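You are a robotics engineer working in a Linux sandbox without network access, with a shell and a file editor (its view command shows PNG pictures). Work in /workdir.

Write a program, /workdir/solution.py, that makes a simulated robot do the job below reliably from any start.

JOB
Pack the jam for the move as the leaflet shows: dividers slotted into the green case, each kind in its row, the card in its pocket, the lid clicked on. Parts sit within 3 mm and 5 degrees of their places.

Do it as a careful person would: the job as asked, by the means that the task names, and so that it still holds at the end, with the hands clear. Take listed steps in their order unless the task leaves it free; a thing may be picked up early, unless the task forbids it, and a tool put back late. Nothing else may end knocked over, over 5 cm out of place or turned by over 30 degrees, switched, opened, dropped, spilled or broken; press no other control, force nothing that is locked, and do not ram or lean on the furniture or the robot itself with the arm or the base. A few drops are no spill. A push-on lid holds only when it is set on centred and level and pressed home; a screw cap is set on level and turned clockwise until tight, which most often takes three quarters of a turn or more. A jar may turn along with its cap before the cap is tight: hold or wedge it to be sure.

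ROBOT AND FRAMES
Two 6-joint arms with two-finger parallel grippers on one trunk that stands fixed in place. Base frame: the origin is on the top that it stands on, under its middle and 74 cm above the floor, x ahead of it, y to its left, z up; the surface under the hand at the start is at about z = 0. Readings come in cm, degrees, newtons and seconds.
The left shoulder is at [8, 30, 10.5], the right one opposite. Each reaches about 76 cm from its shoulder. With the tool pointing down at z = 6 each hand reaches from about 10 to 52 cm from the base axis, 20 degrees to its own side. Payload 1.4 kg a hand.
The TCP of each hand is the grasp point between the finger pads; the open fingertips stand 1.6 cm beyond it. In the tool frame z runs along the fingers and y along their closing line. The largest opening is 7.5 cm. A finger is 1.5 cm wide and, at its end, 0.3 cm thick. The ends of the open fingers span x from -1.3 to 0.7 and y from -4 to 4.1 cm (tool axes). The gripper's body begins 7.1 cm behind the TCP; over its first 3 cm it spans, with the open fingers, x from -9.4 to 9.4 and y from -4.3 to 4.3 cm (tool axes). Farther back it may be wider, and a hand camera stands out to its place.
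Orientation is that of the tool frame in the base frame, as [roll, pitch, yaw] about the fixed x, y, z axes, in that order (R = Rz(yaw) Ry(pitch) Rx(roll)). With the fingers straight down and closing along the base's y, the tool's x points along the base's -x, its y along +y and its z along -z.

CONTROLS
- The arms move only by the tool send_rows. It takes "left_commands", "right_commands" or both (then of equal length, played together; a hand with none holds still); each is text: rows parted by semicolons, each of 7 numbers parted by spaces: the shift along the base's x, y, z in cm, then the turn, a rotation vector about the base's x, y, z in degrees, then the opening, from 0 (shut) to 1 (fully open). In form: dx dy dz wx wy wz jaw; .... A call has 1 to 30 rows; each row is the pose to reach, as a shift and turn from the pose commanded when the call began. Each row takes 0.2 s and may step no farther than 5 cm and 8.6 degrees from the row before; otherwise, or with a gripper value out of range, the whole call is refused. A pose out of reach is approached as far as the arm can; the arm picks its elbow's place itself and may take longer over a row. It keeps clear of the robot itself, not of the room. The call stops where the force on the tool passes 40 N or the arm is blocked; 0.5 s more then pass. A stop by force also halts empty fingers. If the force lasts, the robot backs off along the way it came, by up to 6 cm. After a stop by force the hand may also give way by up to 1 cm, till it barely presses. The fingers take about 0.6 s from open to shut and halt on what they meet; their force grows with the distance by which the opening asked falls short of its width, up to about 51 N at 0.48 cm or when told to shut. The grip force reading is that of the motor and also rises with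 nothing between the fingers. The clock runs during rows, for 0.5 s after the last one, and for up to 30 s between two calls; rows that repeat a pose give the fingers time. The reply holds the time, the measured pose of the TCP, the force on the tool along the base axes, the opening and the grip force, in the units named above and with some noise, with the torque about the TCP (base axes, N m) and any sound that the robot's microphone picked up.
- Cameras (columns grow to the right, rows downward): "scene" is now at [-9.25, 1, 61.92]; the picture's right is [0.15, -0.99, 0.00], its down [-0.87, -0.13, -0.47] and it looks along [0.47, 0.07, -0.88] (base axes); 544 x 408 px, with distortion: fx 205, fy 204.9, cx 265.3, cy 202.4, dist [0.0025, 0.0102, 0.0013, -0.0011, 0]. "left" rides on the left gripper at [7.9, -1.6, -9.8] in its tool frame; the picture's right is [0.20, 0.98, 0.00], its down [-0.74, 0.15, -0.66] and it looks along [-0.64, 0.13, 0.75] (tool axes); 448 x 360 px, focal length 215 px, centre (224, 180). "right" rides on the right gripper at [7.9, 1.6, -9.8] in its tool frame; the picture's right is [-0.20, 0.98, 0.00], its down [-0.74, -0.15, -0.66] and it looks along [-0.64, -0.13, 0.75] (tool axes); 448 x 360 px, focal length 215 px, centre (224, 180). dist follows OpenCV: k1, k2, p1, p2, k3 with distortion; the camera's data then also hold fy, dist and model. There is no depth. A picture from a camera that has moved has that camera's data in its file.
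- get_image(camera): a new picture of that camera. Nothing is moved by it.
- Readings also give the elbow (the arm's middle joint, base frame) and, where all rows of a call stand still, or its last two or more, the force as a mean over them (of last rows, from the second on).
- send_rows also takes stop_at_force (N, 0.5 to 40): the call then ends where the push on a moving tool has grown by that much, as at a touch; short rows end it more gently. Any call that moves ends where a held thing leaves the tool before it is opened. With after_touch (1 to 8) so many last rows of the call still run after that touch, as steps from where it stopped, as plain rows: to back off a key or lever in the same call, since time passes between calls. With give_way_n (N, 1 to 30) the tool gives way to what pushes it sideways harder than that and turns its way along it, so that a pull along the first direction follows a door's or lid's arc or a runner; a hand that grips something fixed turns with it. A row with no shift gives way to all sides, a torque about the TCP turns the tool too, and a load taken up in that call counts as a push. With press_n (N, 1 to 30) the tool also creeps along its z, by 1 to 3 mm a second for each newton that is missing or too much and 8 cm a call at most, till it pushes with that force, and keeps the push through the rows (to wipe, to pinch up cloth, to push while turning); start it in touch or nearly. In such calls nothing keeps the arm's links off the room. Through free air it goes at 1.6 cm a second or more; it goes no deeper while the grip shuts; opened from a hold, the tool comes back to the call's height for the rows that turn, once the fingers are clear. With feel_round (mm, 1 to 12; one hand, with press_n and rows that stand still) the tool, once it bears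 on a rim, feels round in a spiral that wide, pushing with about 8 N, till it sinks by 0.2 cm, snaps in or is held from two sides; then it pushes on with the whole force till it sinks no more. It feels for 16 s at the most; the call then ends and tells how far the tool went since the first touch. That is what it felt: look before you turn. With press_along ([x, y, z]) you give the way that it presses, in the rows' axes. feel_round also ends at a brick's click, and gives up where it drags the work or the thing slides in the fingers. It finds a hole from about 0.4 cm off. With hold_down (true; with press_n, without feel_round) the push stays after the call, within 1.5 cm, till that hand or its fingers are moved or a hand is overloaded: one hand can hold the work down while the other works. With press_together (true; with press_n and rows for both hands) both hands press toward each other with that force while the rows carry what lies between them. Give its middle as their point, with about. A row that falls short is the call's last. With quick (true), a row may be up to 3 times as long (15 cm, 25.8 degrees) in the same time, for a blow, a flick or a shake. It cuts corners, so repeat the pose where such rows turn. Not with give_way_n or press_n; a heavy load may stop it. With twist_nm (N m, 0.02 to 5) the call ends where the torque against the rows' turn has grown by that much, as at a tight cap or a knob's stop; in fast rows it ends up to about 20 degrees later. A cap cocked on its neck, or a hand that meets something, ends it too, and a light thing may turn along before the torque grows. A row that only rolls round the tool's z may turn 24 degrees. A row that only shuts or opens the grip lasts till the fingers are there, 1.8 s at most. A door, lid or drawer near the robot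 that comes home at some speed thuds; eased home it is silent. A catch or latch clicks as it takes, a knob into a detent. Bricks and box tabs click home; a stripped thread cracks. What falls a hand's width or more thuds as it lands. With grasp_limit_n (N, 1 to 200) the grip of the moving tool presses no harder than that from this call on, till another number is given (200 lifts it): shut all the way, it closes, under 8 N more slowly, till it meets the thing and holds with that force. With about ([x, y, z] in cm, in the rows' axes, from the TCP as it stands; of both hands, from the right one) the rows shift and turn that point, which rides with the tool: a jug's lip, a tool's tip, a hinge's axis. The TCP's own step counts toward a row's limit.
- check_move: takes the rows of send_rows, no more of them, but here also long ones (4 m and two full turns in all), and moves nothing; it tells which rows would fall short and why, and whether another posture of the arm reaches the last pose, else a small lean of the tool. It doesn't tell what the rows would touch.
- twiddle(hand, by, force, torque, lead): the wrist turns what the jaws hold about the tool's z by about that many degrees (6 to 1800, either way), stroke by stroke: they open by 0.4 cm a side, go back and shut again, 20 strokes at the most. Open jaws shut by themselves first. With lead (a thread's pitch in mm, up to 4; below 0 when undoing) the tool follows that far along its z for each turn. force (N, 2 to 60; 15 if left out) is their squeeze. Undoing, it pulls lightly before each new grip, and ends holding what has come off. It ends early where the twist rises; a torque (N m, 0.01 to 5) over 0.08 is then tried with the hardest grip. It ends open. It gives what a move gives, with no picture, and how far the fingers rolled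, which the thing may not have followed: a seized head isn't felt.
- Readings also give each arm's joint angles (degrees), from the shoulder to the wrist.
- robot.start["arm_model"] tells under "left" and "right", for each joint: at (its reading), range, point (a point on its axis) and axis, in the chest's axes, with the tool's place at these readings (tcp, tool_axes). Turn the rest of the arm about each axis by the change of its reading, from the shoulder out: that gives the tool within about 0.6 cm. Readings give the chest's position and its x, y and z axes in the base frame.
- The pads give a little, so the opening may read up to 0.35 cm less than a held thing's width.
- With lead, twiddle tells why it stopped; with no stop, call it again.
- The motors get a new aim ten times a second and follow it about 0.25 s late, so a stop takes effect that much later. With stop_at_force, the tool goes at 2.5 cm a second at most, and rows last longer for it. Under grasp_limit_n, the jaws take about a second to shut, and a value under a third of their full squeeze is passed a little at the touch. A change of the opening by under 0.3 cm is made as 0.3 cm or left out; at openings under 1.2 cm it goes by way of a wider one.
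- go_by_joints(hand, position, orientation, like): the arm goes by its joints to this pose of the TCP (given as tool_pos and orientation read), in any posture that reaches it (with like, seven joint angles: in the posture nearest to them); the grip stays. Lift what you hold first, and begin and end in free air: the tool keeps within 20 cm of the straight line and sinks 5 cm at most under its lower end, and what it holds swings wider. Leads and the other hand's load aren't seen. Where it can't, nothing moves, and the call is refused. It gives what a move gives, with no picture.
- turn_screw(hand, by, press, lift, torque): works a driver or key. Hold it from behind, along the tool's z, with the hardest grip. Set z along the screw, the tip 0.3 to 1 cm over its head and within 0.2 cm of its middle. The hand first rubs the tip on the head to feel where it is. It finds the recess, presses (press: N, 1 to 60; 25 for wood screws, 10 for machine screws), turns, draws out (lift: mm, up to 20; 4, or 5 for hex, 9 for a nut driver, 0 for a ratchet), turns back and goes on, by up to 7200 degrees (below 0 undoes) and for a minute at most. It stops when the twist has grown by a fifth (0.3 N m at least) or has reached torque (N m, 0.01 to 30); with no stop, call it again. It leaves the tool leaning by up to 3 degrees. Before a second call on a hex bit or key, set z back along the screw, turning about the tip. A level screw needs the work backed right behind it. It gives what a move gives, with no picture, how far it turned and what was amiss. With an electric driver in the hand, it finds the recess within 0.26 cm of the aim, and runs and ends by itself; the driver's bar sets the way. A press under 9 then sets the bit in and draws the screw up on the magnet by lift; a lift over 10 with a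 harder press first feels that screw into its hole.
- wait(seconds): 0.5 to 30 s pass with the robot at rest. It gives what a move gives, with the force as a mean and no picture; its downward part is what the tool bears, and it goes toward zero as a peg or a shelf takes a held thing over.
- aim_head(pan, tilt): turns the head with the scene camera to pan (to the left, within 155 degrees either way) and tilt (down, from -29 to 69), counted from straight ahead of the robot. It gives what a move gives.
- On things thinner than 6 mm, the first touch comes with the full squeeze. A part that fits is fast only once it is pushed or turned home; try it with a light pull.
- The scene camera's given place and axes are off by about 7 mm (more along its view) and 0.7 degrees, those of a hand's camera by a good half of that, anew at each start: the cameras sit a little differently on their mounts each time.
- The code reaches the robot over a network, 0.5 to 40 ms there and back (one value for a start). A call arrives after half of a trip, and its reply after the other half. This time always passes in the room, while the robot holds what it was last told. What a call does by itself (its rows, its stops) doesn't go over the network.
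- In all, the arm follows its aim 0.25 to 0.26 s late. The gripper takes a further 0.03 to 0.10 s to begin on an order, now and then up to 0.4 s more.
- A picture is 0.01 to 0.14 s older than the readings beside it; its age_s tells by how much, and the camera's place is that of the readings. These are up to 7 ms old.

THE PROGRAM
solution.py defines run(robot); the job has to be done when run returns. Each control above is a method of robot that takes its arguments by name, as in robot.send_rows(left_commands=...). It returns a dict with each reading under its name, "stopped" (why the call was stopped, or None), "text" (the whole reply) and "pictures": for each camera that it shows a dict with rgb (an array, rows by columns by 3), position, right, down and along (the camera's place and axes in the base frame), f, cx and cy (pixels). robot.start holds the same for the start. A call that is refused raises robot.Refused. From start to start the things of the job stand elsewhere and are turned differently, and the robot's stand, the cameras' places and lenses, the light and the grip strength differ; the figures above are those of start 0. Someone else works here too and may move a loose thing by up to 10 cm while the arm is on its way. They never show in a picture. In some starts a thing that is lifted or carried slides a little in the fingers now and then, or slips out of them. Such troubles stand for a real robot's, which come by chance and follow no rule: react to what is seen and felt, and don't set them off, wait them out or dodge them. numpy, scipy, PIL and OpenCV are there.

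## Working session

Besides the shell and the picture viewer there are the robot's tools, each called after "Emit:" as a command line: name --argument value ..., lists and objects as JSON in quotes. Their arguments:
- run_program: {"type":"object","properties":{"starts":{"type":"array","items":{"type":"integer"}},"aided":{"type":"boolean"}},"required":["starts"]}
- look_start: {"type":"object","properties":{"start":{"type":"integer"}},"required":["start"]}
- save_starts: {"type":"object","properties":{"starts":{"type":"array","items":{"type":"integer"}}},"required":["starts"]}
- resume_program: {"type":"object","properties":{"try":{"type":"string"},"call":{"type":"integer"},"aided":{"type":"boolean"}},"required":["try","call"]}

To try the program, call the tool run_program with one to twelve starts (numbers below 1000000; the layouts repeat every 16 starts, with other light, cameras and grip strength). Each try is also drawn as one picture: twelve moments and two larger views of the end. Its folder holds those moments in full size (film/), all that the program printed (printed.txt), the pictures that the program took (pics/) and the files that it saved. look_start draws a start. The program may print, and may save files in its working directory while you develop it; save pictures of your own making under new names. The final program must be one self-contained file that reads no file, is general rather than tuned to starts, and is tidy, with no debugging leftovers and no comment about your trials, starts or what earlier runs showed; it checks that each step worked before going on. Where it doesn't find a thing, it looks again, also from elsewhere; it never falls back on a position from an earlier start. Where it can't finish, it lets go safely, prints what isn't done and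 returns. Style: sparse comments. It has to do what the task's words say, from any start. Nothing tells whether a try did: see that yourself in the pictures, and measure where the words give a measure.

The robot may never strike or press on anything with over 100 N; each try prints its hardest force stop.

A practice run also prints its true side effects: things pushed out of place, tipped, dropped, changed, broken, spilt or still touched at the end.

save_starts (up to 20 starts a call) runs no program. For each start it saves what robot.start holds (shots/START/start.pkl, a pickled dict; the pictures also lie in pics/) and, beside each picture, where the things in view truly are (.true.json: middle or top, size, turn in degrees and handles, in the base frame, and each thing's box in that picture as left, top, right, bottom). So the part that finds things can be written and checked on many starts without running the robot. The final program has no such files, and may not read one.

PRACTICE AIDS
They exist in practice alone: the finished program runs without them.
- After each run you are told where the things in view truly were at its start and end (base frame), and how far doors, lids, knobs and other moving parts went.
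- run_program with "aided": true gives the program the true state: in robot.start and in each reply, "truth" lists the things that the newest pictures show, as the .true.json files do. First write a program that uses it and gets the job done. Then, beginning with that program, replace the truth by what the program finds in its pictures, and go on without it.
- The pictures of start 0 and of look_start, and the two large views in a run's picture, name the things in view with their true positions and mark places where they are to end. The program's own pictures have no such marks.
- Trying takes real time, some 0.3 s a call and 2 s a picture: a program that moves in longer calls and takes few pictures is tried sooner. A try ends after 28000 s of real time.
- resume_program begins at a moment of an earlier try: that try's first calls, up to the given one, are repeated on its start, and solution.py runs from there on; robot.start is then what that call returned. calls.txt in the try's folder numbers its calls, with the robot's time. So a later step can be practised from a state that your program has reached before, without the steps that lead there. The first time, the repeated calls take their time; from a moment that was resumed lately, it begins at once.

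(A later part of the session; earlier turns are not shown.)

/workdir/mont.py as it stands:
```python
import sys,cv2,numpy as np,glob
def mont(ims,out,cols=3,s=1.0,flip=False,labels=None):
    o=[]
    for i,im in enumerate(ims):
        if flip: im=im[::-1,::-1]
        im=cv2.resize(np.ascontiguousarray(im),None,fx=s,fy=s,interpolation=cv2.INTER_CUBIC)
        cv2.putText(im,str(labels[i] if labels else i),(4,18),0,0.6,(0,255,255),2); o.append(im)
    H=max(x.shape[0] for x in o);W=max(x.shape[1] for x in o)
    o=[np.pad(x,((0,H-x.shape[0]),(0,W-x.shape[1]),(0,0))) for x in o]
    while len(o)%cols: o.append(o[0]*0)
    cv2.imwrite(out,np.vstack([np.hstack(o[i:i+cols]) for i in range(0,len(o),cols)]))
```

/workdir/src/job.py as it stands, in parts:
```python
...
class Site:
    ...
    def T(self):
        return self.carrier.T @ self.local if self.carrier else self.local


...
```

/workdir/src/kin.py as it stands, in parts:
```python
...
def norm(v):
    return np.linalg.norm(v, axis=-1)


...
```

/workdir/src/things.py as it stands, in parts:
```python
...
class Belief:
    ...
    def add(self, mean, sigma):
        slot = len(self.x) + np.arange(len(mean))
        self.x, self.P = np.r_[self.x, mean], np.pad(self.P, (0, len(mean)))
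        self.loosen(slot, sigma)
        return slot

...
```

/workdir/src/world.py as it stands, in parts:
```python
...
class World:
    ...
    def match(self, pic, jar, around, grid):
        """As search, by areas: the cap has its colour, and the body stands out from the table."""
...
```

View /workdir/runs/039_start60/film.png

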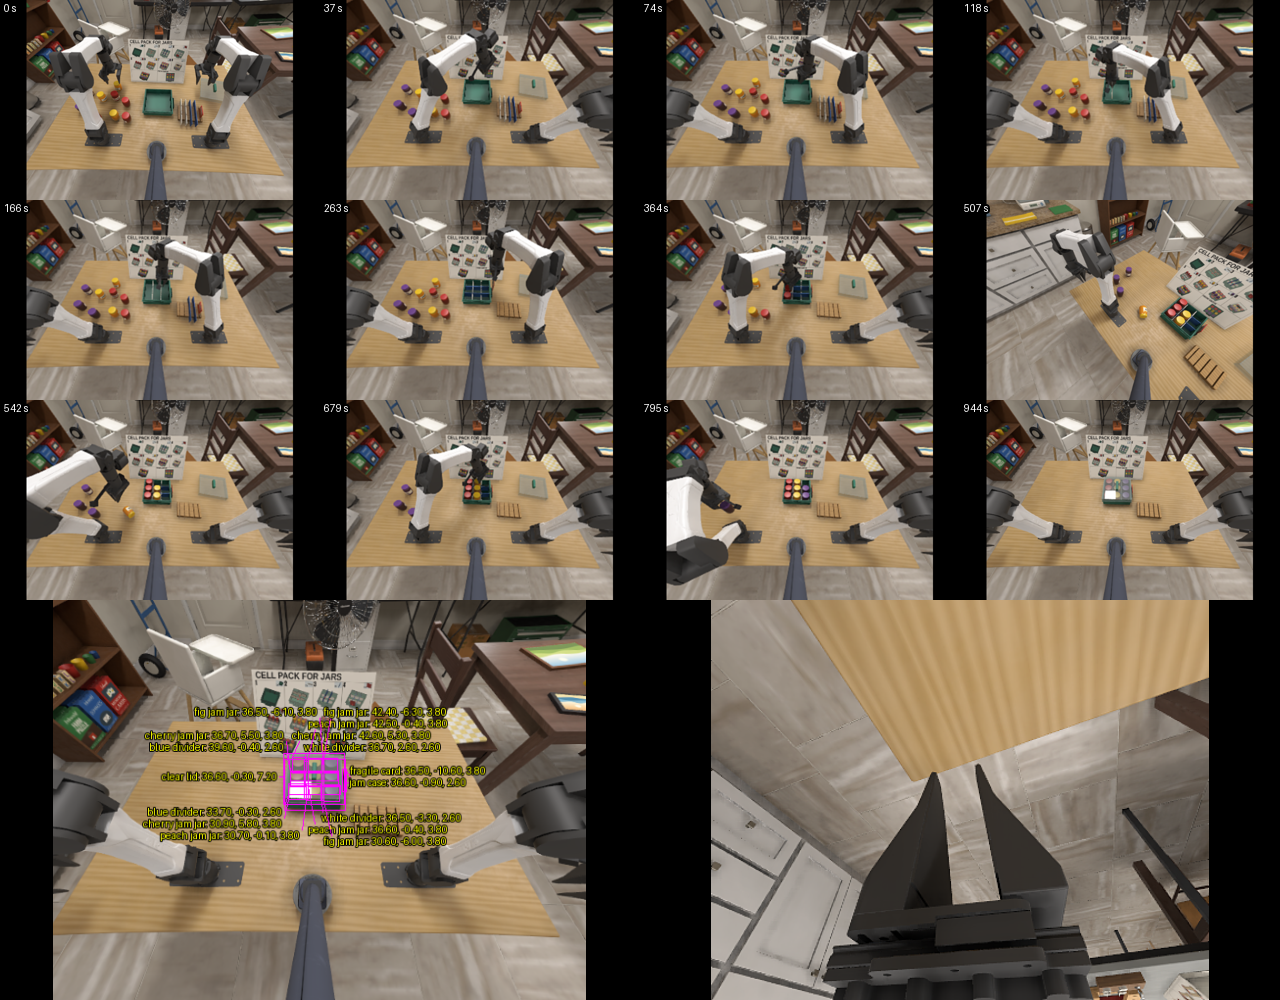

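```bash
cd /workdir && mkdir -p ends && cat > ends/039.txt <<'EOF'
56: jam case middle [33.6, -8.2, 2.6], turned -91.0 degrees; white divider middle [37.1, -8.1, 2.6], turned -91.0 degrees; blue divider middle [34.1, -11.1, 2.6], turned 179.0 degrees; white divider middle [31.2, -8.1, 2.6], turned -90.0 degrees; blue divider middle [34.2, -5.2, 2.6], turned 180.0 degrees; fragile card middle [23.9, -8.0, 3.8], turned -91.0 degrees; cherry jam jar middle [39.9, -8.3, 3.8]; cherry jam jar middle [40.0, -14.0, 3.8]; cherry jam jar middle [40.0, -2.2, 3.8]; peach jam jar middle [34.1, -8.1, 3.8]; peach jam jar middle [34.0, -14.1, 3.8]; peach jam jar middle [34.1, -2.2, 3.8]; fig jam jar middle [28.0, -14.0, 3.8]; fig jam jar middle [28.3, -8.1, 3.8]; fig jam jar middle [28.2, -2.2, 3.8]; clear lid middle [34.2, -8.2, 7.2], turned -91.0 degrees
57: jam case middle [36.2, 22.2, 2.6], turned -179.0 degrees; white divider middle [36.3, 18.7, 2.6], turned -179.0 degrees; blue divider middle [33.2, 21.6, 2.6], turned 91.0 degrees; white divider middle [36.1, 24.6, 2.6], turned -179.0 degrees; blue divider middle [39.1, 21.7, 2.6], turned 91.0 degrees; fragile card middle [36.0, 31.8, 3.8], turned -179.0 degrees; cherry jam jar middle [30.4, 15.7, 3.8]; cherry jam jar middle [36.3, 15.8, 3.8]; cherry jam jar middle [42.2, 15.8, 3.8]; peach jam jar middle [30.3, 21.6, 3.8]; peach jam jar middle [36.0, 21.7, 3.8]; peach jam jar middle [42.1, 21.8, 3.8]; fig jam jar middle [42.0, 27.6, 3.8]; fig jam jar middle [30.2, 27.5, 3.8]; fig jam jar middle [36.0, 27.6, 3.8]; clear lid middle [36.2, 21.6, 7.2], turned -179.0 degrees
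58: jam case middle [32.9, 1.8, 2.6], turned 103.0 degrees; white divider middle [29.4, 1.1, 2.6], turned -77.0 degrees; blue divider middle [31.6, 4.6, 2.6], turned -168.0 degrees; white divider middle [35.1, 2.3, 2.6], turned -77.0 degrees; blue divider middle [32.9, -1.1, 2.6], turned -167.0 degrees; fragile card middle [42.3, 3.9, 3.8], turned -77.0 degrees; cherry jam jar middle [25.3, 6.3, 3.8]; cherry jam jar middle [27.8, -5.3, 3.8]; cherry jam jar middle [26.6, 0.5, 3.8]; peach jam jar middle [32.2, 1.8, 3.8]; peach jam jar middle [33.5, -4.0, 3.8]; peach jam jar middle [31.0, 7.5, 3.8]; fig jam jar middle [39.2, -2.7, 3.8]; fig jam jar middle [36.7, 8.7, 3.8]; fig jam jar middle [38.0, 3.0, 3.8]; clear lid middle [32.3, 1.7, 7.2], turned -77.0 degrees
59: jam case middle [33.3, -6.6, 2.6], turned -89.0 degrees; white divider middle [36.9, -6.6, 2.6], turned -88.0 degrees; blue divider middle [34.0, -9.6, 2.6], turned -178.0 degrees; white divider middle [31.0, -6.7, 2.6], turned -89.0 degrees; blue divider middle [33.9, -3.7, 2.6], turned -178.0 degrees; fragile card middle [23.7, -7.0, 3.8], turned -88.0 degrees; cherry jam jar middle [39.7, -0.6, 3.8]; cherry jam jar middle [39.9, -12.5, 3.8]; cherry jam jar middle [39.8, -6.5, 3.8]; peach jam jar middle [34.1, -12.4, 3.8]; peach jam jar middle [33.7, -0.6, 3.8]; peach jam jar middle [33.8, -6.6, 3.8]; fig jam jar middle [27.9, -0.9, 3.8]; fig jam jar middle [27.9, -6.8, 3.8]; fig jam jar middle [28.1, -12.7, 3.8]; clear lid middle [33.9, -6.6, 7.2], turned 92.0 degrees
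60: jam case middle [36.6, -0.9, 2.6], turned -1.0 degrees; white divider middle [36.7, 2.6, 2.6], turned 179.0 degrees; blue divider middle [39.6, -0.4, 2.6], turned -91.0 degrees; white divider middle [36.5, -3.3, 2.6], turned 179.0 degrees; blue divider middle [33.7, -0.3, 2.6], turned -92.0 degrees; fragile card middle [36.5, -10.6, 3.8], turned 179.0 degrees; cherry jam jar middle [30.9, 5.8, 3.8]; cherry jam jar middle [42.6, 5.3, 3.8]; cherry jam jar middle [36.7, 5.5, 3.8]; peach jam jar middle [36.6, -0.4, 3.8]; peach jam jar middle [42.5, -0.4, 3.8]; peach jam jar middle [30.7, -0.1, 3.8]; fig jam jar middle [30.6, -6.0, 3.8]; fig jam jar middle [42.4, -6.3, 3.8]; fig jam jar middle [36.5, -6.1, 3.8]; clear lid middle [36.6, -0.3, 7.2], turned -1.0 degrees
61: jam case middle [23.0, 1.8, 2.6], turned -179.0 degrees; white divider middle [23.1, -1.7, 2.6], turned -179.0 degrees; blue divider middle [20.1, 1.2, 2.6], turned -89.0 degrees; white divider middle [22.9, 4.1, 2.6], turned -179.0 degrees; blue divider middle [26.0, 1.2, 2.6], turned -89.0 degrees; fragile card middle [22.9, 11.4, 3.8], turned 1.0 degrees; cherry jam jar middle [23.2, -4.6, 3.8]; cherry jam jar middle [17.3, -4.8, 3.8]; cherry jam jar middle [29.1, -4.5, 3.8]; peach jam jar middle [17.2, 1.1, 3.8]; peach jam jar middle [23.0, 1.2, 3.8]; peach jam jar middle [29.0, 1.4, 3.8]; fig jam jar middle [28.9, 7.2, 3.8]; fig jam jar middle [22.9, 7.2, 3.8]; fig jam jar middle [17.0, 7.0, 3.8]; clear lid middle [23.0, 1.2, 7.2], turned 1.0 degrees
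62: jam case middle [33.4, 7.0, 2.6], turned -90.0 degrees; white divider middle [36.9, 7.0, 2.6], turned -90.0 degrees; blue divider middle [34.0, 4.0, 2.6], turned -180.0 degrees; white divider middle [31.0, 7.0, 2.6], turned -90.0 degrees; blue divider middle [34.0, 9.9, 2.6], turned -180.0 degrees; fragile card middle [23.7, 6.9, 3.8], turned -90.0 degrees; cherry jam jar middle [39.9, 1.2, 3.8]; cherry jam jar middle [39.8, 12.9, 3.8]; cherry jam jar middle [39.9, 7.0, 3.8]; peach jam jar middle [34.1, 7.0, 3.8]; peach jam jar middle [33.9, 13.0, 3.8]; peach jam jar middle [34.0, 1.2, 3.8]; fig jam jar middle [28.1, 13.0, 3.8]; fig jam jar middle [28.1, 1.2, 3.8]; fig jam jar middle [28.0, 7.0, 3.8]; clear lid middle [34.0, 7.0, 7.2], turned 90.0 degrees
63: jam case middle [36.0, 2.5, 2.6], turned -105.0 degrees; white divider middle [39.4, 1.5, 2.6], turned -105.0 degrees; blue divider middle [35.8, -0.5, 2.6], turned 164.0 degrees; white divider middle [33.8, 3.1, 2.6], turned -105.0 degrees; blue divider middle [37.3, 5.1, 2.6], turned -15.0 degrees; fragile card middle [26.8, 5.1, 3.8], turned -105.0 degrees; cherry jam jar middle [43.8, 6.5, 3.8]; cherry jam jar middle [40.6, -4.9, 3.8]; cherry jam jar middle [42.2, 0.7, 3.8]; peach jam jar middle [35.1, -3.3, 3.8]; peach jam jar middle [38.2, 8.0, 3.8]; peach jam jar middle [36.6, 2.3, 3.8]; fig jam jar middle [32.5, 9.7, 3.8]; fig jam jar middle [29.4, -1.7, 3.8]; fig jam jar middle [30.8, 4.0, 3.8]; clear lid middle [36.6, 2.3, 7.2], turned 74.0 degrees
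64: jam case middle [27.1, 15.1, 2.6], turned -90.0 degrees; white divider middle [30.6, 15.1, 2.6], turned 90.0 degrees; blue divider middle [27.7, 12.1, 2.6], turned -180.0 degrees; white divider middle [24.7, 15.0, 2.6], turned 90.0 degrees; blue divider middle [27.6, 18.0, 2.6], turned -180.0 degrees; fragile card middle [17.5, 15.0, 3.8], turned -89.0 degrees; cherry jam jar middle [33.6, 9.2, 3.8]; cherry jam jar middle [33.5, 15.2, 3.8]; cherry jam jar middle [33.5, 20.9, 3.8]; peach jam jar middle [27.7, 15.1, 3.8]; peach jam jar middle [27.6, 21.1, 3.8]; peach jam jar middle [27.8, 9.1, 3.8]; fig jam jar middle [21.7, 20.9, 3.8]; fig jam jar middle [21.7, 15.1, 3.8]; fig jam jar middle [21.8, 9.2, 3.8]; clear lid middle [27.7, 15.1, 7.2], turned -90.0 degrees
65: jam case middle [35.5, -16.2, 2.6], turned -90.0 degrees; white divider middle [39.0, -16.2, 2.6], turned -90.0 degrees; blue divider middle [36.2, -19.2, 2.6], turned -180.0 degrees; white divider middle [33.1, -16.2, 2.6], turned -90.0 degrees; blue divider middle [36.0, -13.3, 2.6], turned 180.0 degrees; fragile card middle [25.9, -16.3, 3.8], turned -90.0 degrees; cherry jam jar middle [41.9, -10.4, 3.8]; cherry jam jar middle [41.9, -22.1, 3.8]; cherry jam jar middle [42.0, -16.2, 3.8]; peach jam jar middle [36.1, -10.3, 3.8]; peach jam jar middle [36.1, -22.2, 3.8]; peach jam jar middle [36.1, -16.1, 3.8]; fig jam jar middle [30.2, -10.4, 3.8]; fig jam jar middle [30.2, -22.1, 3.8]; fig jam jar middle [30.2, -16.3, 3.8]; clear lid middle [36.1, -16.2, 7.2], turned -90.0 degrees
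EOF
cat > score.py <<'EOF'
import re,sys,numpy as np
P={'white':[(0,2.95,2.6,0),(0,-2.95,2.6,0)],'blue':[(2.95,0,2.6,90),(-2.95,0,2.6,90)],'fragile':[(0,-10.27,3.8,0)],'clear':[(0,0,7.2,0)]}
for k,y in (('cherry',5.9),('peach',0),('fig',-5.9)): P[k]=[(x,y,3.8,None) for x in(-5.9,0,5.9)]
for line in open(sys.argv[1]):
    s,rest=line.split(':',1); it=[]
    for part in rest.split(';'):
        m=re.match(r'\s*(\w+).*\[(.*)\](?:, turned (\S+))?',part); it.append((m[1],np.array(eval(m[2])),float(m[3]) if m[3] else None))
    _,c,yaw=it[0]; best=None
    # the frame: the reported case pose, refined within its rounding by the dividers, card and lid
    for dx in np.linspace(-.05,.05,5):
      for dy in np.linspace(-.05,.05,5):
        for da in np.linspace(-.5,.5,11):
            a=np.radians(yaw+da); R=np.array([[np.cos(a),-np.sin(a)],[np.sin(a),np.cos(a)]]); o=c[:2]+[dx,dy]+R@[0,.6]; E=[];used=set()
            for n,p,t in it[1:]:
                l=np.r_[R.T@(p[:2]-o),p[2]]; i=min(range(len(P[n])),key=lambda i:np.linalg.norm(l-P[n][i][:3])); q=P[n][i]; used.add((n,i))
                E.append((n,np.linalg.norm(l-q[:3]),0 if q[3] is None else abs((t-yaw-da-q[3]+90)%180-90),q[3] is None))
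            cost=sum(e[1]**2*(0.3 if e[3] else 1) for e in E)
            if best is None or cost<best[0]: best=cost,E,len(used)
    E=best[1]; w=max(E,key=lambda e:e[1])
    print(s,'sites',best[2],'worst %s %.2f'%w[:2],'turn %.1f'%max(e[2] for e in E),'|',' '.join('%d'%round(100*e[1]) for e in E))
EOF
python score.py ends/039.txt
```

```text
56 sites 15 worst fig 0.19 turn 0.6 | 9 2 3 2 5 17 12 16 8 10 13 19 5 11 7
57 sites 15 worst peach 0.19 turn 0.0 | 6 4 3 4 12 5 5 6 5 19 5 6 6 10 5
58 sites 15 worst cherry 0.12 turn 0.5 | 2 3 7 6 4 12 3 11 10 6 2 12 7 2 4
59 sites 15 worst peach 0.15 turn 0.5 | 5 2 3 5 11 4 14 3 13 15 13 3 13 8 4
60 sites 15 worst cherry 0.16 turn 0.8 | 2 2 8 4 8 11 16 10 8 6 11 10 5 12 5
61 sites 15 worst cherry 0.11 turn 0.1 | 5 6 9 6 9 11 5 10 6 4 11 8 10 3 4
62 sites 15 worst fig 0.14 turn 0.3 | 3 5 3 7 5 7 6 4 13 11 10 14 13 8 3
63 sites 15 worst fig 0.16 turn 0.5 | 5 3 4 11 10 10 12 10 10 2 1 12 11 16 1
64 sites 15 worst cherry 0.13 turn 0.5 | 3 3 6 6 10 4 10 13 3 12 11 4 10 8 3
65 sites 15 worst cherry 0.13 turn 0.3 | 5 9 6 9 7 13 13 1 4 8 12 6 6 5 2
```

```bash
cd /workdir && for s in 56 57 58 59 60 61 62 63 64 65; do echo "$s: $(grep -c aim_head runs/039_start$s/calls.txt) head moves at: $(grep aim_head runs/039_start$s/calls.txt | awk 'NR%3==1{printf "%s ", $2}')"; done; ls runs/039_start60/pics | head -5; ls runs/039_start60/pics | wc -l; head -c 600 runs/039_start60/pics/$(ls runs/039_start60/pics | grep json | head -1)
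```

```text
56: 9 head moves at: 8.2 79.9 552.2 
57: 9 head moves at: 8.0 80.3 684.5 
58: 6 head moves at: 8.1 80.7 
59: 6 head moves at: 8.0 79.5 
60: 9 head moves at: 8.4 81.7 506.8 
61: 6 head moves at: 8.3 82.3 
62: 6 head moves at: 8.1 81.6 
63: 6 head moves at: 8.2 81.6 
64: 6 head moves at: 8.0 82.6 
65: 12 head moves at: 8.5 81.1 501.6 690.9 
000_left.json
000_left.png
000_right.json
000_right.png
000_scene.json
438
{"position": [31.98, 28.17, 21.61], "right": [-0.2023, 0.9793, -0.0034], "down": [0.7484, 0.1568, 0.6444], "along": [0.6316, 0.1279, -0.7647], "f": 214.9, "cx": 224.0, "cy": 180.0, "age_s": 0.022}
```

```bash
cd /workdir && cat > around.py <<'EOF'
import sys,glob,os,re,cv2,numpy as np
# rows: for each extra look-around, the two hand pictures before it and its three head pictures
rows=[]
for run in sys.argv[1:]:
    pics=sorted(glob.glob(f'runs/{run}/pics/*.png'))
    sc=[i for i,p in enumerate(pics) if 'scene' in p and not os.path.basename(p).startswith('000')][6:]
    for k in range(0,len(sc),3):
        i=sc[k]; sel=pics[i-2:i]+[pics[j] for j in (sc[k],sc[k+2])]
        ims=[]
        for p in sel:
            im=cv2.imread(p); im=(255*(im/255.)**0.7).astype(np.uint8)
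            if 'scene' in p: im=im[40:340,90:460]
            im=cv2.resize(im,(370,300)); cv2.putText(im,run+' '+os.path.basename(p)[:-4],(3,14),0,0.45,(0,255,255),1); ims.append(im)
        rows.append(np.hstack(ims))
cv2.imwrite('v/a.png',np.vstack(rows)); print(len(rows))
EOF
python around.py 039_start56 039_start57 039_start60 039_start65
```

```text
5
```

View /workdir/v/a.png

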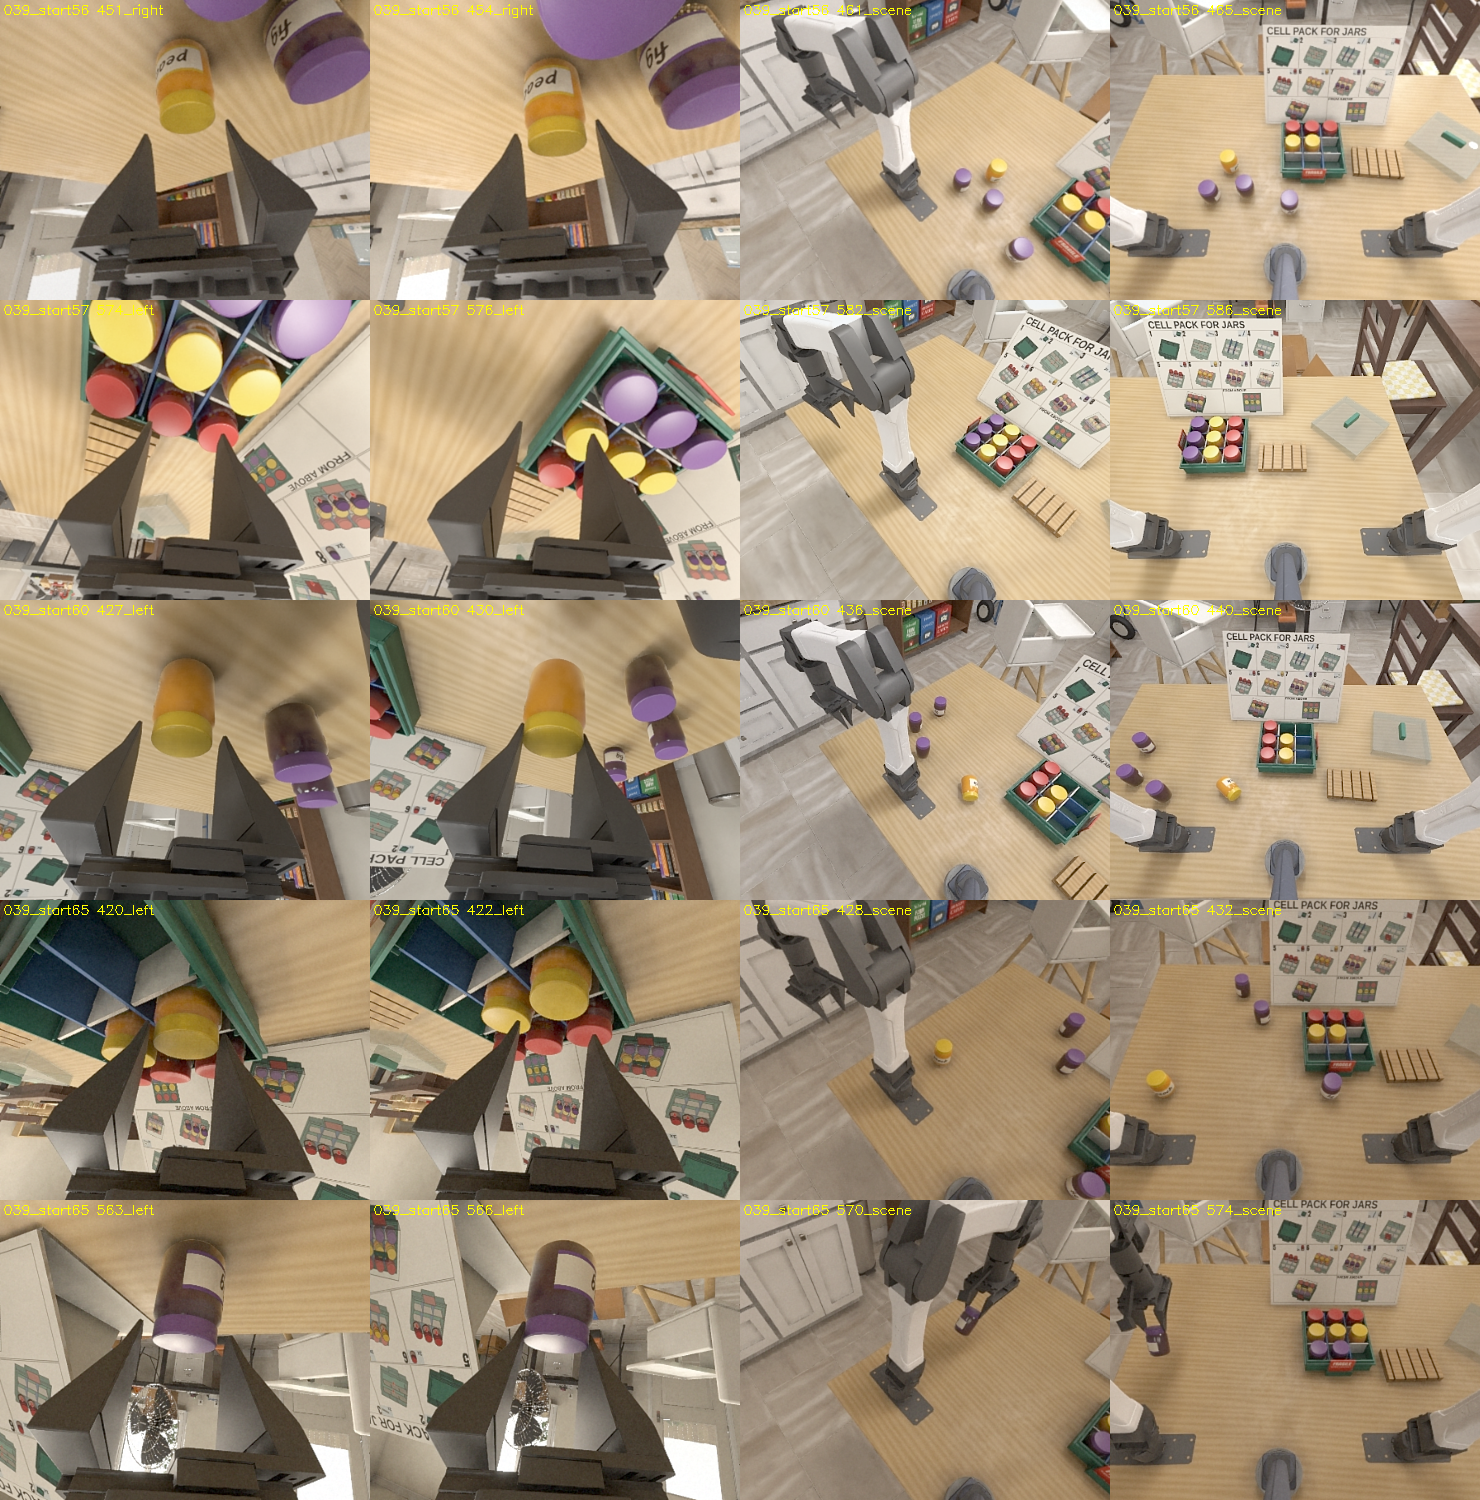

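```bash
cd /workdir && sed -n '445,475p' runs/039_start56/calls.txt | tr '\n' ';'; echo; ls runs/039_start56/pics | grep png | sed -n '/^44/,/^48/p' | tr '\n' ' '; echo; sed -n '505,530p' runs/039_start65/calls.txt | tr '\n' ';'; echo; grep -n aim_head runs/039_start56/calls.txt runs/039_start65/calls.txt | tr '\n' ';'; for f in runs/039_start56/pics/{451,454}_right.json runs/039_start65/pics/{563,566}_left.json; do cut -c1-140 $f; echo; done; sed -n 1,124p src/dbg.py | cut -c1-220
```

```text
445 606.2 s send_rows;446 607.9 s send_rows;447 607.9 s get_image;448 611.3 s send_rows;449 611.3 s get_image;450 613.0 s send_rows;451 613.0 s get_image;452 614.9 s send_rows;453 616.6 s send_rows;454 616.6 s get_image;455 618.5 s send_rows;456 620.0 s send_rows;457 620.0 s get_image;458 621.3 s send_rows;459 623.0 s send_rows;460 624.4 s send_rows;461 624.4 s get_image;462 626.0 s send_rows;463 627.7 s send_rows;464 629.0 s send_rows;465 629.0 s get_image;466 630.6 s send_rows;467 632.3 s send_rows;468 634.0 s send_rows;469 635.4 s send_rows;470 635.4 s get_image;471 636.9 s send_rows;472 636.9 s get_image;473 638.7 s send_rows;474 638.7 s get_image;475 640.6 s send_rows;
440_left.png 442_left.png 449_right.png 451_right.png 454_right.png 461_scene.png 463_scene.png 465_scene.png 467_left.png 469_left.png 471_left.png 473_left.png 475_left.png 482_right.png 
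505 667.8 s get_image;506 669.4 s send_rows;507 669.4 s get_image;508 671.2 s send_rows;509 671.2 s get_image;510 672.9 s send_rows;511 675.9 s send_rows;512 676.0 s get_image;513 677.4 s send_rows;514 677.4 s get_image;515 679.3 s send_rows;516 680.8 s send_rows;517 680.9 s get_image;518 682.6 s send_rows;519 684.5 s send_rows;520 684.5 s get_image;521 685.7 s send_rows;522 689.3 s send_rows;523 690.9 s aim_head;524 690.9 s get_image;525 693.1 s aim_head;526 693.1 s get_image;527 694.8 s aim_head;528 694.8 s get_image;529 711.5 s send_rows;530 714.0 s send_rows;
runs/039_start56/calls.txt:13:13 8.2 s aim_head;runs/039_start56/calls.txt:15:15 10.4 s aim_head;runs/039_start56/calls.txt:17:17 12.0 s aim_head;runs/039_start56/calls.txt:54:54 79.9 s aim_head;runs/039_start56/calls.txt:56:56 82.1 s aim_head;runs/039_start56/calls.txt:58:58 83.7 s aim_head;runs/039_start56/calls.txt:418:418 552.2 s aim_head;runs/039_start56/calls.txt:420:420 554.4 s aim_head;runs/039_start56/calls.txt:422:422 556.0 s aim_head;runs/039_start65/calls.txt:13:13 8.5 s aim_head;runs/039_start65/calls.txt:15:15 10.7 s aim_head;runs/039_start65/calls.txt:17:17 12.4 s aim_head;runs/039_start65/calls.txt:53:53 81.1 s aim_head;runs/039_start65/calls.txt:55:55 83.3 s aim_head;runs/039_start65/calls.txt:57:57 85.0 s aim_head;runs/039_start65/calls.txt:386:386 501.6 s aim_head;runs/039_start65/calls.txt:388:388 503.9 s aim_head;runs/039_start65/calls.txt:390:390 505.5 s aim_head;runs/039_start65/calls.txt:523:523 690.9 s aim_head;runs/039_start65/calls.txt:525:525 693.1 s aim_head;runs/039_start65/calls.txt:527:527 694.8 s aim_head;{"position": [20.78, 8.31, 15.13], "right": [-0.7037, 0.7036, 0.0985], "down": [0.371, 0.2455, 0.8956], "along": [0.6061, 0.6668, -0.4337], 

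{"position": [20.6, 8.32, 12.9], "right": [-0.7057, 0.7006, 0.1052], "down": [0.3726, 0.2408, 0.8962], "along": [0.6026, 0.6717, -0.4311], "

{"position": [46.25, 16.48, 11.04], "right": [0.3673, 0.9277, -0.0668], "down": [0.1831, -0.0018, 0.9831], "along": [0.9119, -0.3734, -0.170

{"position": [46.17, 16.53, 19.09], "right": [0.3627, 0.9299, -0.0608], "down": [0.1782, -0.0051, 0.984], "along": [0.9147, -0.3678, -0.1675



import sys, pickle, time, traceback, functools
np.set_printoptions(precision=2, suppress=True, linewidth=190)
LOG, TRUTH, T0 = [], {}, time.time()
TN = {'case': 'jam case', 'rack': 'slotted block', 'lid': 'clear lid', 'card': 'fragile card'}
def truth_pose(t):
    T = flat(*t['centre'][:2], t['yaw'], t['foot_top_z'][0])
    return T @ shift(0, .6) if t['name'] == 'jam case' else T
def tr_of(th, tr=None):
    n = TN.get(th.name, th.name.replace(' jar', ' jam jar'))
    c = [t for t in (TRUTH.get('now') if tr is None else tr) or [] if t['name'] == n]
    mid = apply(th.T, UP * th.bulk[-1][2] / 2)
    return min(c, key=lambda t: norm(mid - t['centre'])) if c else None
def rel(w, th):
    """true - believed middle of a thing, relative to the case, in the case's axes; yaw error; true tilt"""
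    t, c = tr_of(th), tr_of(w.case) or TRUTH.get('case')
    if not t or not c: return ''
    TRUTH['case'] = c
    C = truth_pose(c); mid = apply(th.T, UP * th.bulk[-1][2] / 2)
    e = apply(inv(C), t['centre']) - apply(inv(w.case.T), mid)
    y = wrap(t['yaw'] - c['yaw'] - heading(th.T) + heading(w.case.T), 180) if 'jar' not in th.name else 0
    return ' | true %s err %s yaw %.1f tilt %.1f/%.1f' % (apply(inv(C), t['centre']), e, y, t['tilt'], tilt(th.T))
def off(th):
    t = tr_of(th, [t for l in LOG[-3:] for t in l['truth'] or []])
    return '| true %s tilt %.0f/%.0f' % (np.array(t['centre']) - apply(th.T, th.middle), t['tilt'], tilt(th.T)) if t else '| unseen'
class Spy:
    def __init__(s, r): s.r, s.start, s.n, s.clock = r, r.start, 0, 0
    def __getattr__(s, k):
        if k == 'Refused': return s.r.Refused
        def call(**a):
            s.n += 1; rep = getattr(s.r, k)(**a); s.clock = rep.get('clock', s.clock)
            if k == 'get_image': TRUTH['now'] = rep.get('truth')
            for l in rep.get('text', '').split('\n'):
                if 'sound' in l or 'heard' in l or 'click' in l: print('HEARD', s.n, l, rep['right_force'], rep['left_force'])
            if rep.get('stopped'): print('STOP', s.n, rep['stopped'][:70])
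            return rep
        return call
def state(w):
    return dict(things=[(t.known, t.T, t.carrier.name if t.carrier else None, t.local) for t in w.things], leaflet=w.leaflet, sides=w.sides,
                arms=[(a.q, a.width, a.mount, a.slack) for a in w.arms], x=w.belief.x.copy())
def hook(cls, name, after=None, before=None):
    f = getattr(cls, name)
    def g(*a, **k):
        if before: before(*a, **k)
        r = f(*a, **k)
        if after: after(r, *a, **k)
        return r
    setattr(cls, name, g)
def keep(w, pic, tag):
    pic.n = w.robot.n
    LOG.append(dict(tag=tag, n=w.robot.n, pic={k: (cv2.imencode('.png', v.astype(np.uint8))[1] if k in ('rgb', 'hidden') else v.copy()) for k, v in vars(pic).items() if k not in ('arm', 'n')}, truth=TRUTH.get('now'), sta
    if len(LOG) % 50 == 0: flush()
def flush():
    i = (len(LOG) - 1) // 50; pickle.dump(LOG[50 * i:], open('log%02d.pkl' % i, 'wb'))
    if len(LOG) % 50 == 0:
        for l in LOG: l['pic'] = None
OUT, BRIEF = sys.stdout, []
class Tee:
    f, line = open('debug.txt', 'w'), ''
    def write(s, x):
        s.f.write(x); s.line += x
        if s.line.endswith('\n'):
            if not s.line.startswith((' ', 'PLAN')): BRIEF.append(s.line)
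            s.line = ''; s.f.flush()
    def flush(s): pass
def save(w):
    def pack(o): return {k: ('@', (w.things + w.arms + [Table]).index(v)) if isinstance(v, (Thing, Arm)) or v is Table else v for k, v in vars(o).items() if k not in ('world', 'belief', 'chain', 'shapes', 'robot', 'arms'
    pickle.dump(dict(objs=[pack(o) for o in w.things + w.arms + [w, w.belief]], model=w.robot.start['arm_model']), open('ckpt_%d.pkl' % w.robot.n, 'wb'))
def restore(robot, run, n):
    d = pickle.load(open('/workdir/runs/%s/ckpt_%d.pkl' % (run, n), 'rb')); s = Spy(robot); s.start = dict(robot.start, arm_model=d['model']); s.n = n
    if 'left_tool_pos' not in s.start: s.start.update(robot.wait(seconds=0.5)); s.n += 1
    w = Packer(s); all_ = w.things + w.arms
    for o, v in zip(all_ + [w, w.belief], d['objs']):
        for k, x in v.items(): setattr(o, k, (all_ + [Table])[x[1]] if isinstance(x, tuple) and len(x) == 2 and isinstance(x[0], str) else x)
    return w
def debug_run(robot, body, resume=None):
    sys.stdout = Tee()
    hook(Arm, 'look', lambda r, a: keep(a.world, r, a.name))
    hook(World, 'mask_arms', lambda r, w, p: p.arm or keep(w, p, 'scene'))
    hook(World, 'measure', lambda r, w, p, t, *a, **k: print('  %d see %s %s %s %.2f/%d' % (p.n, t.name, r[0].x[:6], r[0].x[6:], r[0].share, r[0].count)))
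    hook(World, 'refit', lambda r, w, p, t, *a, **k: k or len(a) > 3 and a[3].any() or print('  %d refit %s %s %.2f/%d z %.2f%s' % (p.n, t.name, r[0].x, r[0].share, r[0].count, t.T[2, 3], rel(w, t))))
    hook(Arm, 'settle', lambda r, a, *x, **k: print('  settle %.2f lift %.2f' % (r, a.lift - a.give(a.q)[1:4] @ (a.q - a.command + a.give(a.q) * 0)[1:4] / (a.give(a.q)[1:4] ** 2).sum()), a.bias[:3]))
    hook(Packer, 'plan', lambda r, w, *a: print('PLAN %.1f %s %s %s t=%.0f/%.0f' % (r[0], r[1].name, r[2].name, r[4:], w.robot.clock, time.time() - T0)))
    hook(World, 'seek', lambda r, w, p, t: print(' SEEK %s %.2f' % (t.name, 0), t.known, w.belief.x[t.slot]))
    hook(Packer, 'relay', lambda r, w, *a: print('RELAY %.1f' % r[0], r[1].name, r[2].name, r[3].T[:3, 3], r[4:]))
    hook(Packer, 'check_load', lambda r, w, a, *x: norm(gap(TRUTH['l'], a.held.local) * [1, 1, 1, .1, .1, .1]) > .3 and print('SLID', w.robot.n, a.held.name, gap(TRUTH['l'], a.held.local)), lambda w, a, *x: TRUTH.update(
    hook(Stray, 'search', lambda r, s, *a: print(' STRAY', s.world.robot.n, s.thing.name, '%.2f' % r[2], apply(r[0], s.thing.middle), r[0][2, :3], 'spot', s.spot, 't=%.0f' % (time.time() - T0)))
    hook(Packer, 'locate', lambda r, w, t, s: print('LOCATED', w.robot.n, t.name, t.known and (apply(t.T, t.middle).round(1), t.T[2, :3].round(1), t.carrier and t.carrier.name), off(t)))
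    hook(Packer, 'plan_rescue', lambda r, w, t, T: np.allclose(T, t.T) and print('RESCUE %.1f' % r[0], r[1].name, GRIPS[t.name].index(r[2]), r[2].pads[r[4], :3, 3], 'tilt %.0f' % tilt(r[2].at(t.T)[r[3], r[4]])))
    hook(Packer, 'plan_shove', lambda r, w, t: print('DRAG', w.robot.n, r[0].name, r[2][:2, 3], 'tilt %.0f' % tilt(r[1])))
    hook(Packer, 'plan_handover', lambda r, w, a, b, s: print('HANDOVER', w.robot.n, GRIPS[a.held.name].index(r[1]), r[0].round(), 't=%.0f' % (time.time() - T0)))
    hook(Packer, 'pinpoint', lambda r, w, p, t, s, *o: print('  %d pin %s %.2f' % (p.n, t.name, s), gap(np.eye(4), inv(t.local) @ r), off(t)))
    hook(Packer, 'grasp', lambda r, w, a, *x: print(' GRASP', w.robot.n, a.width))
    hook(Packer, 'recover', None, lambda w, t, *a: print('TROUBLE', w.robot.n, t))
    hook(Packer, 'put', None, lambda w, a, s: print(' PUT', w.robot.n, 'width', a.width))
    hook(Packer, 'bring', None, lambda w, *a: (save(w), print(' CKPT', w.robot.n)))
    hook(Packer, 'look_around', None, lambda w, *a: (save(w), print(' CKPT', w.robot.n)))
    hook(Packer, 'misfit', lambda r, w, a, t, s, p=None: print(' REVIEW %d' % p.n if p else ' DONE' if apply(a.T, PAD)[2] > 9 else ' MISFIT' + ' held' * bool(a.held), t.name, r[0], '%.2f' % r[1], rel(w, t)))
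    hook(Arm, 'drop', lambda r, a: print('DROP', a.world.robot.n, a.name, r.name, r.T[:3, 3], 'pad', apply(a.T, PAD)), lambda a: print('drop from', a.held.T[:3, 3]))
    w = restore(robot, *resume) if resume else Packer(Spy(robot))
    try: body(w)
    except Exception: print('Trace', ' '.join(l.strip() for l in traceback.format_exc().split('\n') if '~' not in l and '^' not in l)[-350:])
    finally:
        flush(); sys.stdout = OUT; open('brief.txt', 'w').write(''.join(BRIEF)); print(''.join(l for l in BRIEF if l.startswith(('GIVE', 'FINAL', 'Trace')))[-600:], sum(l.startswith('DROP') for l in BRIEF), 'drops', sum(
        print('END t=%.0f/%.0f' % (w.robot.clock, time.time() - T0))
def final(w):
    tr = TRUTH.get('now') or []; c = [t for t in tr if t['name'] == 'jam case']
    if not c: return
    out = ''
    for t in tr:
        if t['name'] in ('jam case', 'slotted block', 'jam leaflet'): continue
        p = apply(inv(truth_pose(c[0])), t['centre'])
        if 'jar' in t['name']: want = np.round(p / CELL) * CELL * [1, 0, 0] + [0, {'c': CELL, 'p': 0, 'f': -CELL}[t['name'][0]], 3.8]
        else: want = {'w': [0, np.sign(p[1]) * 2.95, 2.6], 'b': [np.sign(p[0]) * 2.95, 0, 2.6], 'f': [0, -10.3, 3.8], 'c': [0, 0, 7.2]}[t['name'][0]]
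        e = norm(p - want); out += ' %s%.0f' % (t['name'][0] + ('j' if 'jar' in t['name'] else ''), e * 100) + ('/%d' % t['tilt'] if t['tilt'] > 1 else '')
    print('FINAL', out)
def report(r, w, pictures):
    tr = [t for l in LOG if l['tag'] == 'scene' for t in l['truth'] or []]
    out = ''
    for th in [w.case, w.lid, w.plates[0]] + w.jars:
        t = tr_of(th, tr)
        if t: out += ' %.1f/%s' % (norm(truth_pose(t)[:2, 3] - th.xy), '%.0f' % wrap(t['yaw'] - heading(th.T), 360 if th is w.case else 180) if 'jar' not in th.name else (th.carrier is Table) * 'F') if th.known else ' --
    print(' SURVEY', w.pocket.round(), w.sides, out)
```

```bash
cd /workdir && sed -n '404,420p' runs/039_start56/calls.txt | tr '\n' ';'; cat > t62.py <<'EOF'
import glob,json,cv2,numpy as np
from dev import *
ims=[]
for s in range(50,66):
    run=glob.glob(f'runs/03[39]_start{s}')[0]
    f=[p for p in sorted(glob.glob(run+'/pics/*scene.png'))][6]
    im=cv2.imread(f); hsv=cv2.cvtColor(im,cv2.COLOR_BGR2HSV)
    # leaflet's middle: whitest band at its height
    band=((hsv[95:150,:,1]<45)&(hsv[95:150,:,2]>np.percentile(hsv[...,2],55))).mean(0)
    x=int(np.convolve(band,np.ones(120),'same')[160:390].argmax())+160
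    c=im[55:175,x-85:x+85]; c=(255*(c/255.)**0.8).astype(np.uint8)
    c=cv2.resize(c,None,fx=2.4,fy=2.4,interpolation=cv2.INTER_CUBIC); cv2.putText(c,str(s),(3,16),0,0.6,(0,255,255),2); ims.append(c)
cv2.imwrite('v/a.png',np.vstack([np.hstack(ims[i:i+4]) for i in range(0,16,4)]))
EOF
python t62.py
```

```text
404 526.7 s send_rows;405 530.6 s send_rows;406 534.4 s send_rows;407 534.4 s get_image;408 535.7 s send_rows;409 535.7 s get_image;410 537.4 s send_rows;411 539.0 s send_rows;412 539.0 s get_image;413 540.6 s send_rows;414 542.3 s send_rows;415 543.4 s send_rows;416 547.1 s send_rows;417 550.6 s send_rows;418 552.2 s aim_head;419 552.2 s get_image;420 554.4 s aim_head;
```

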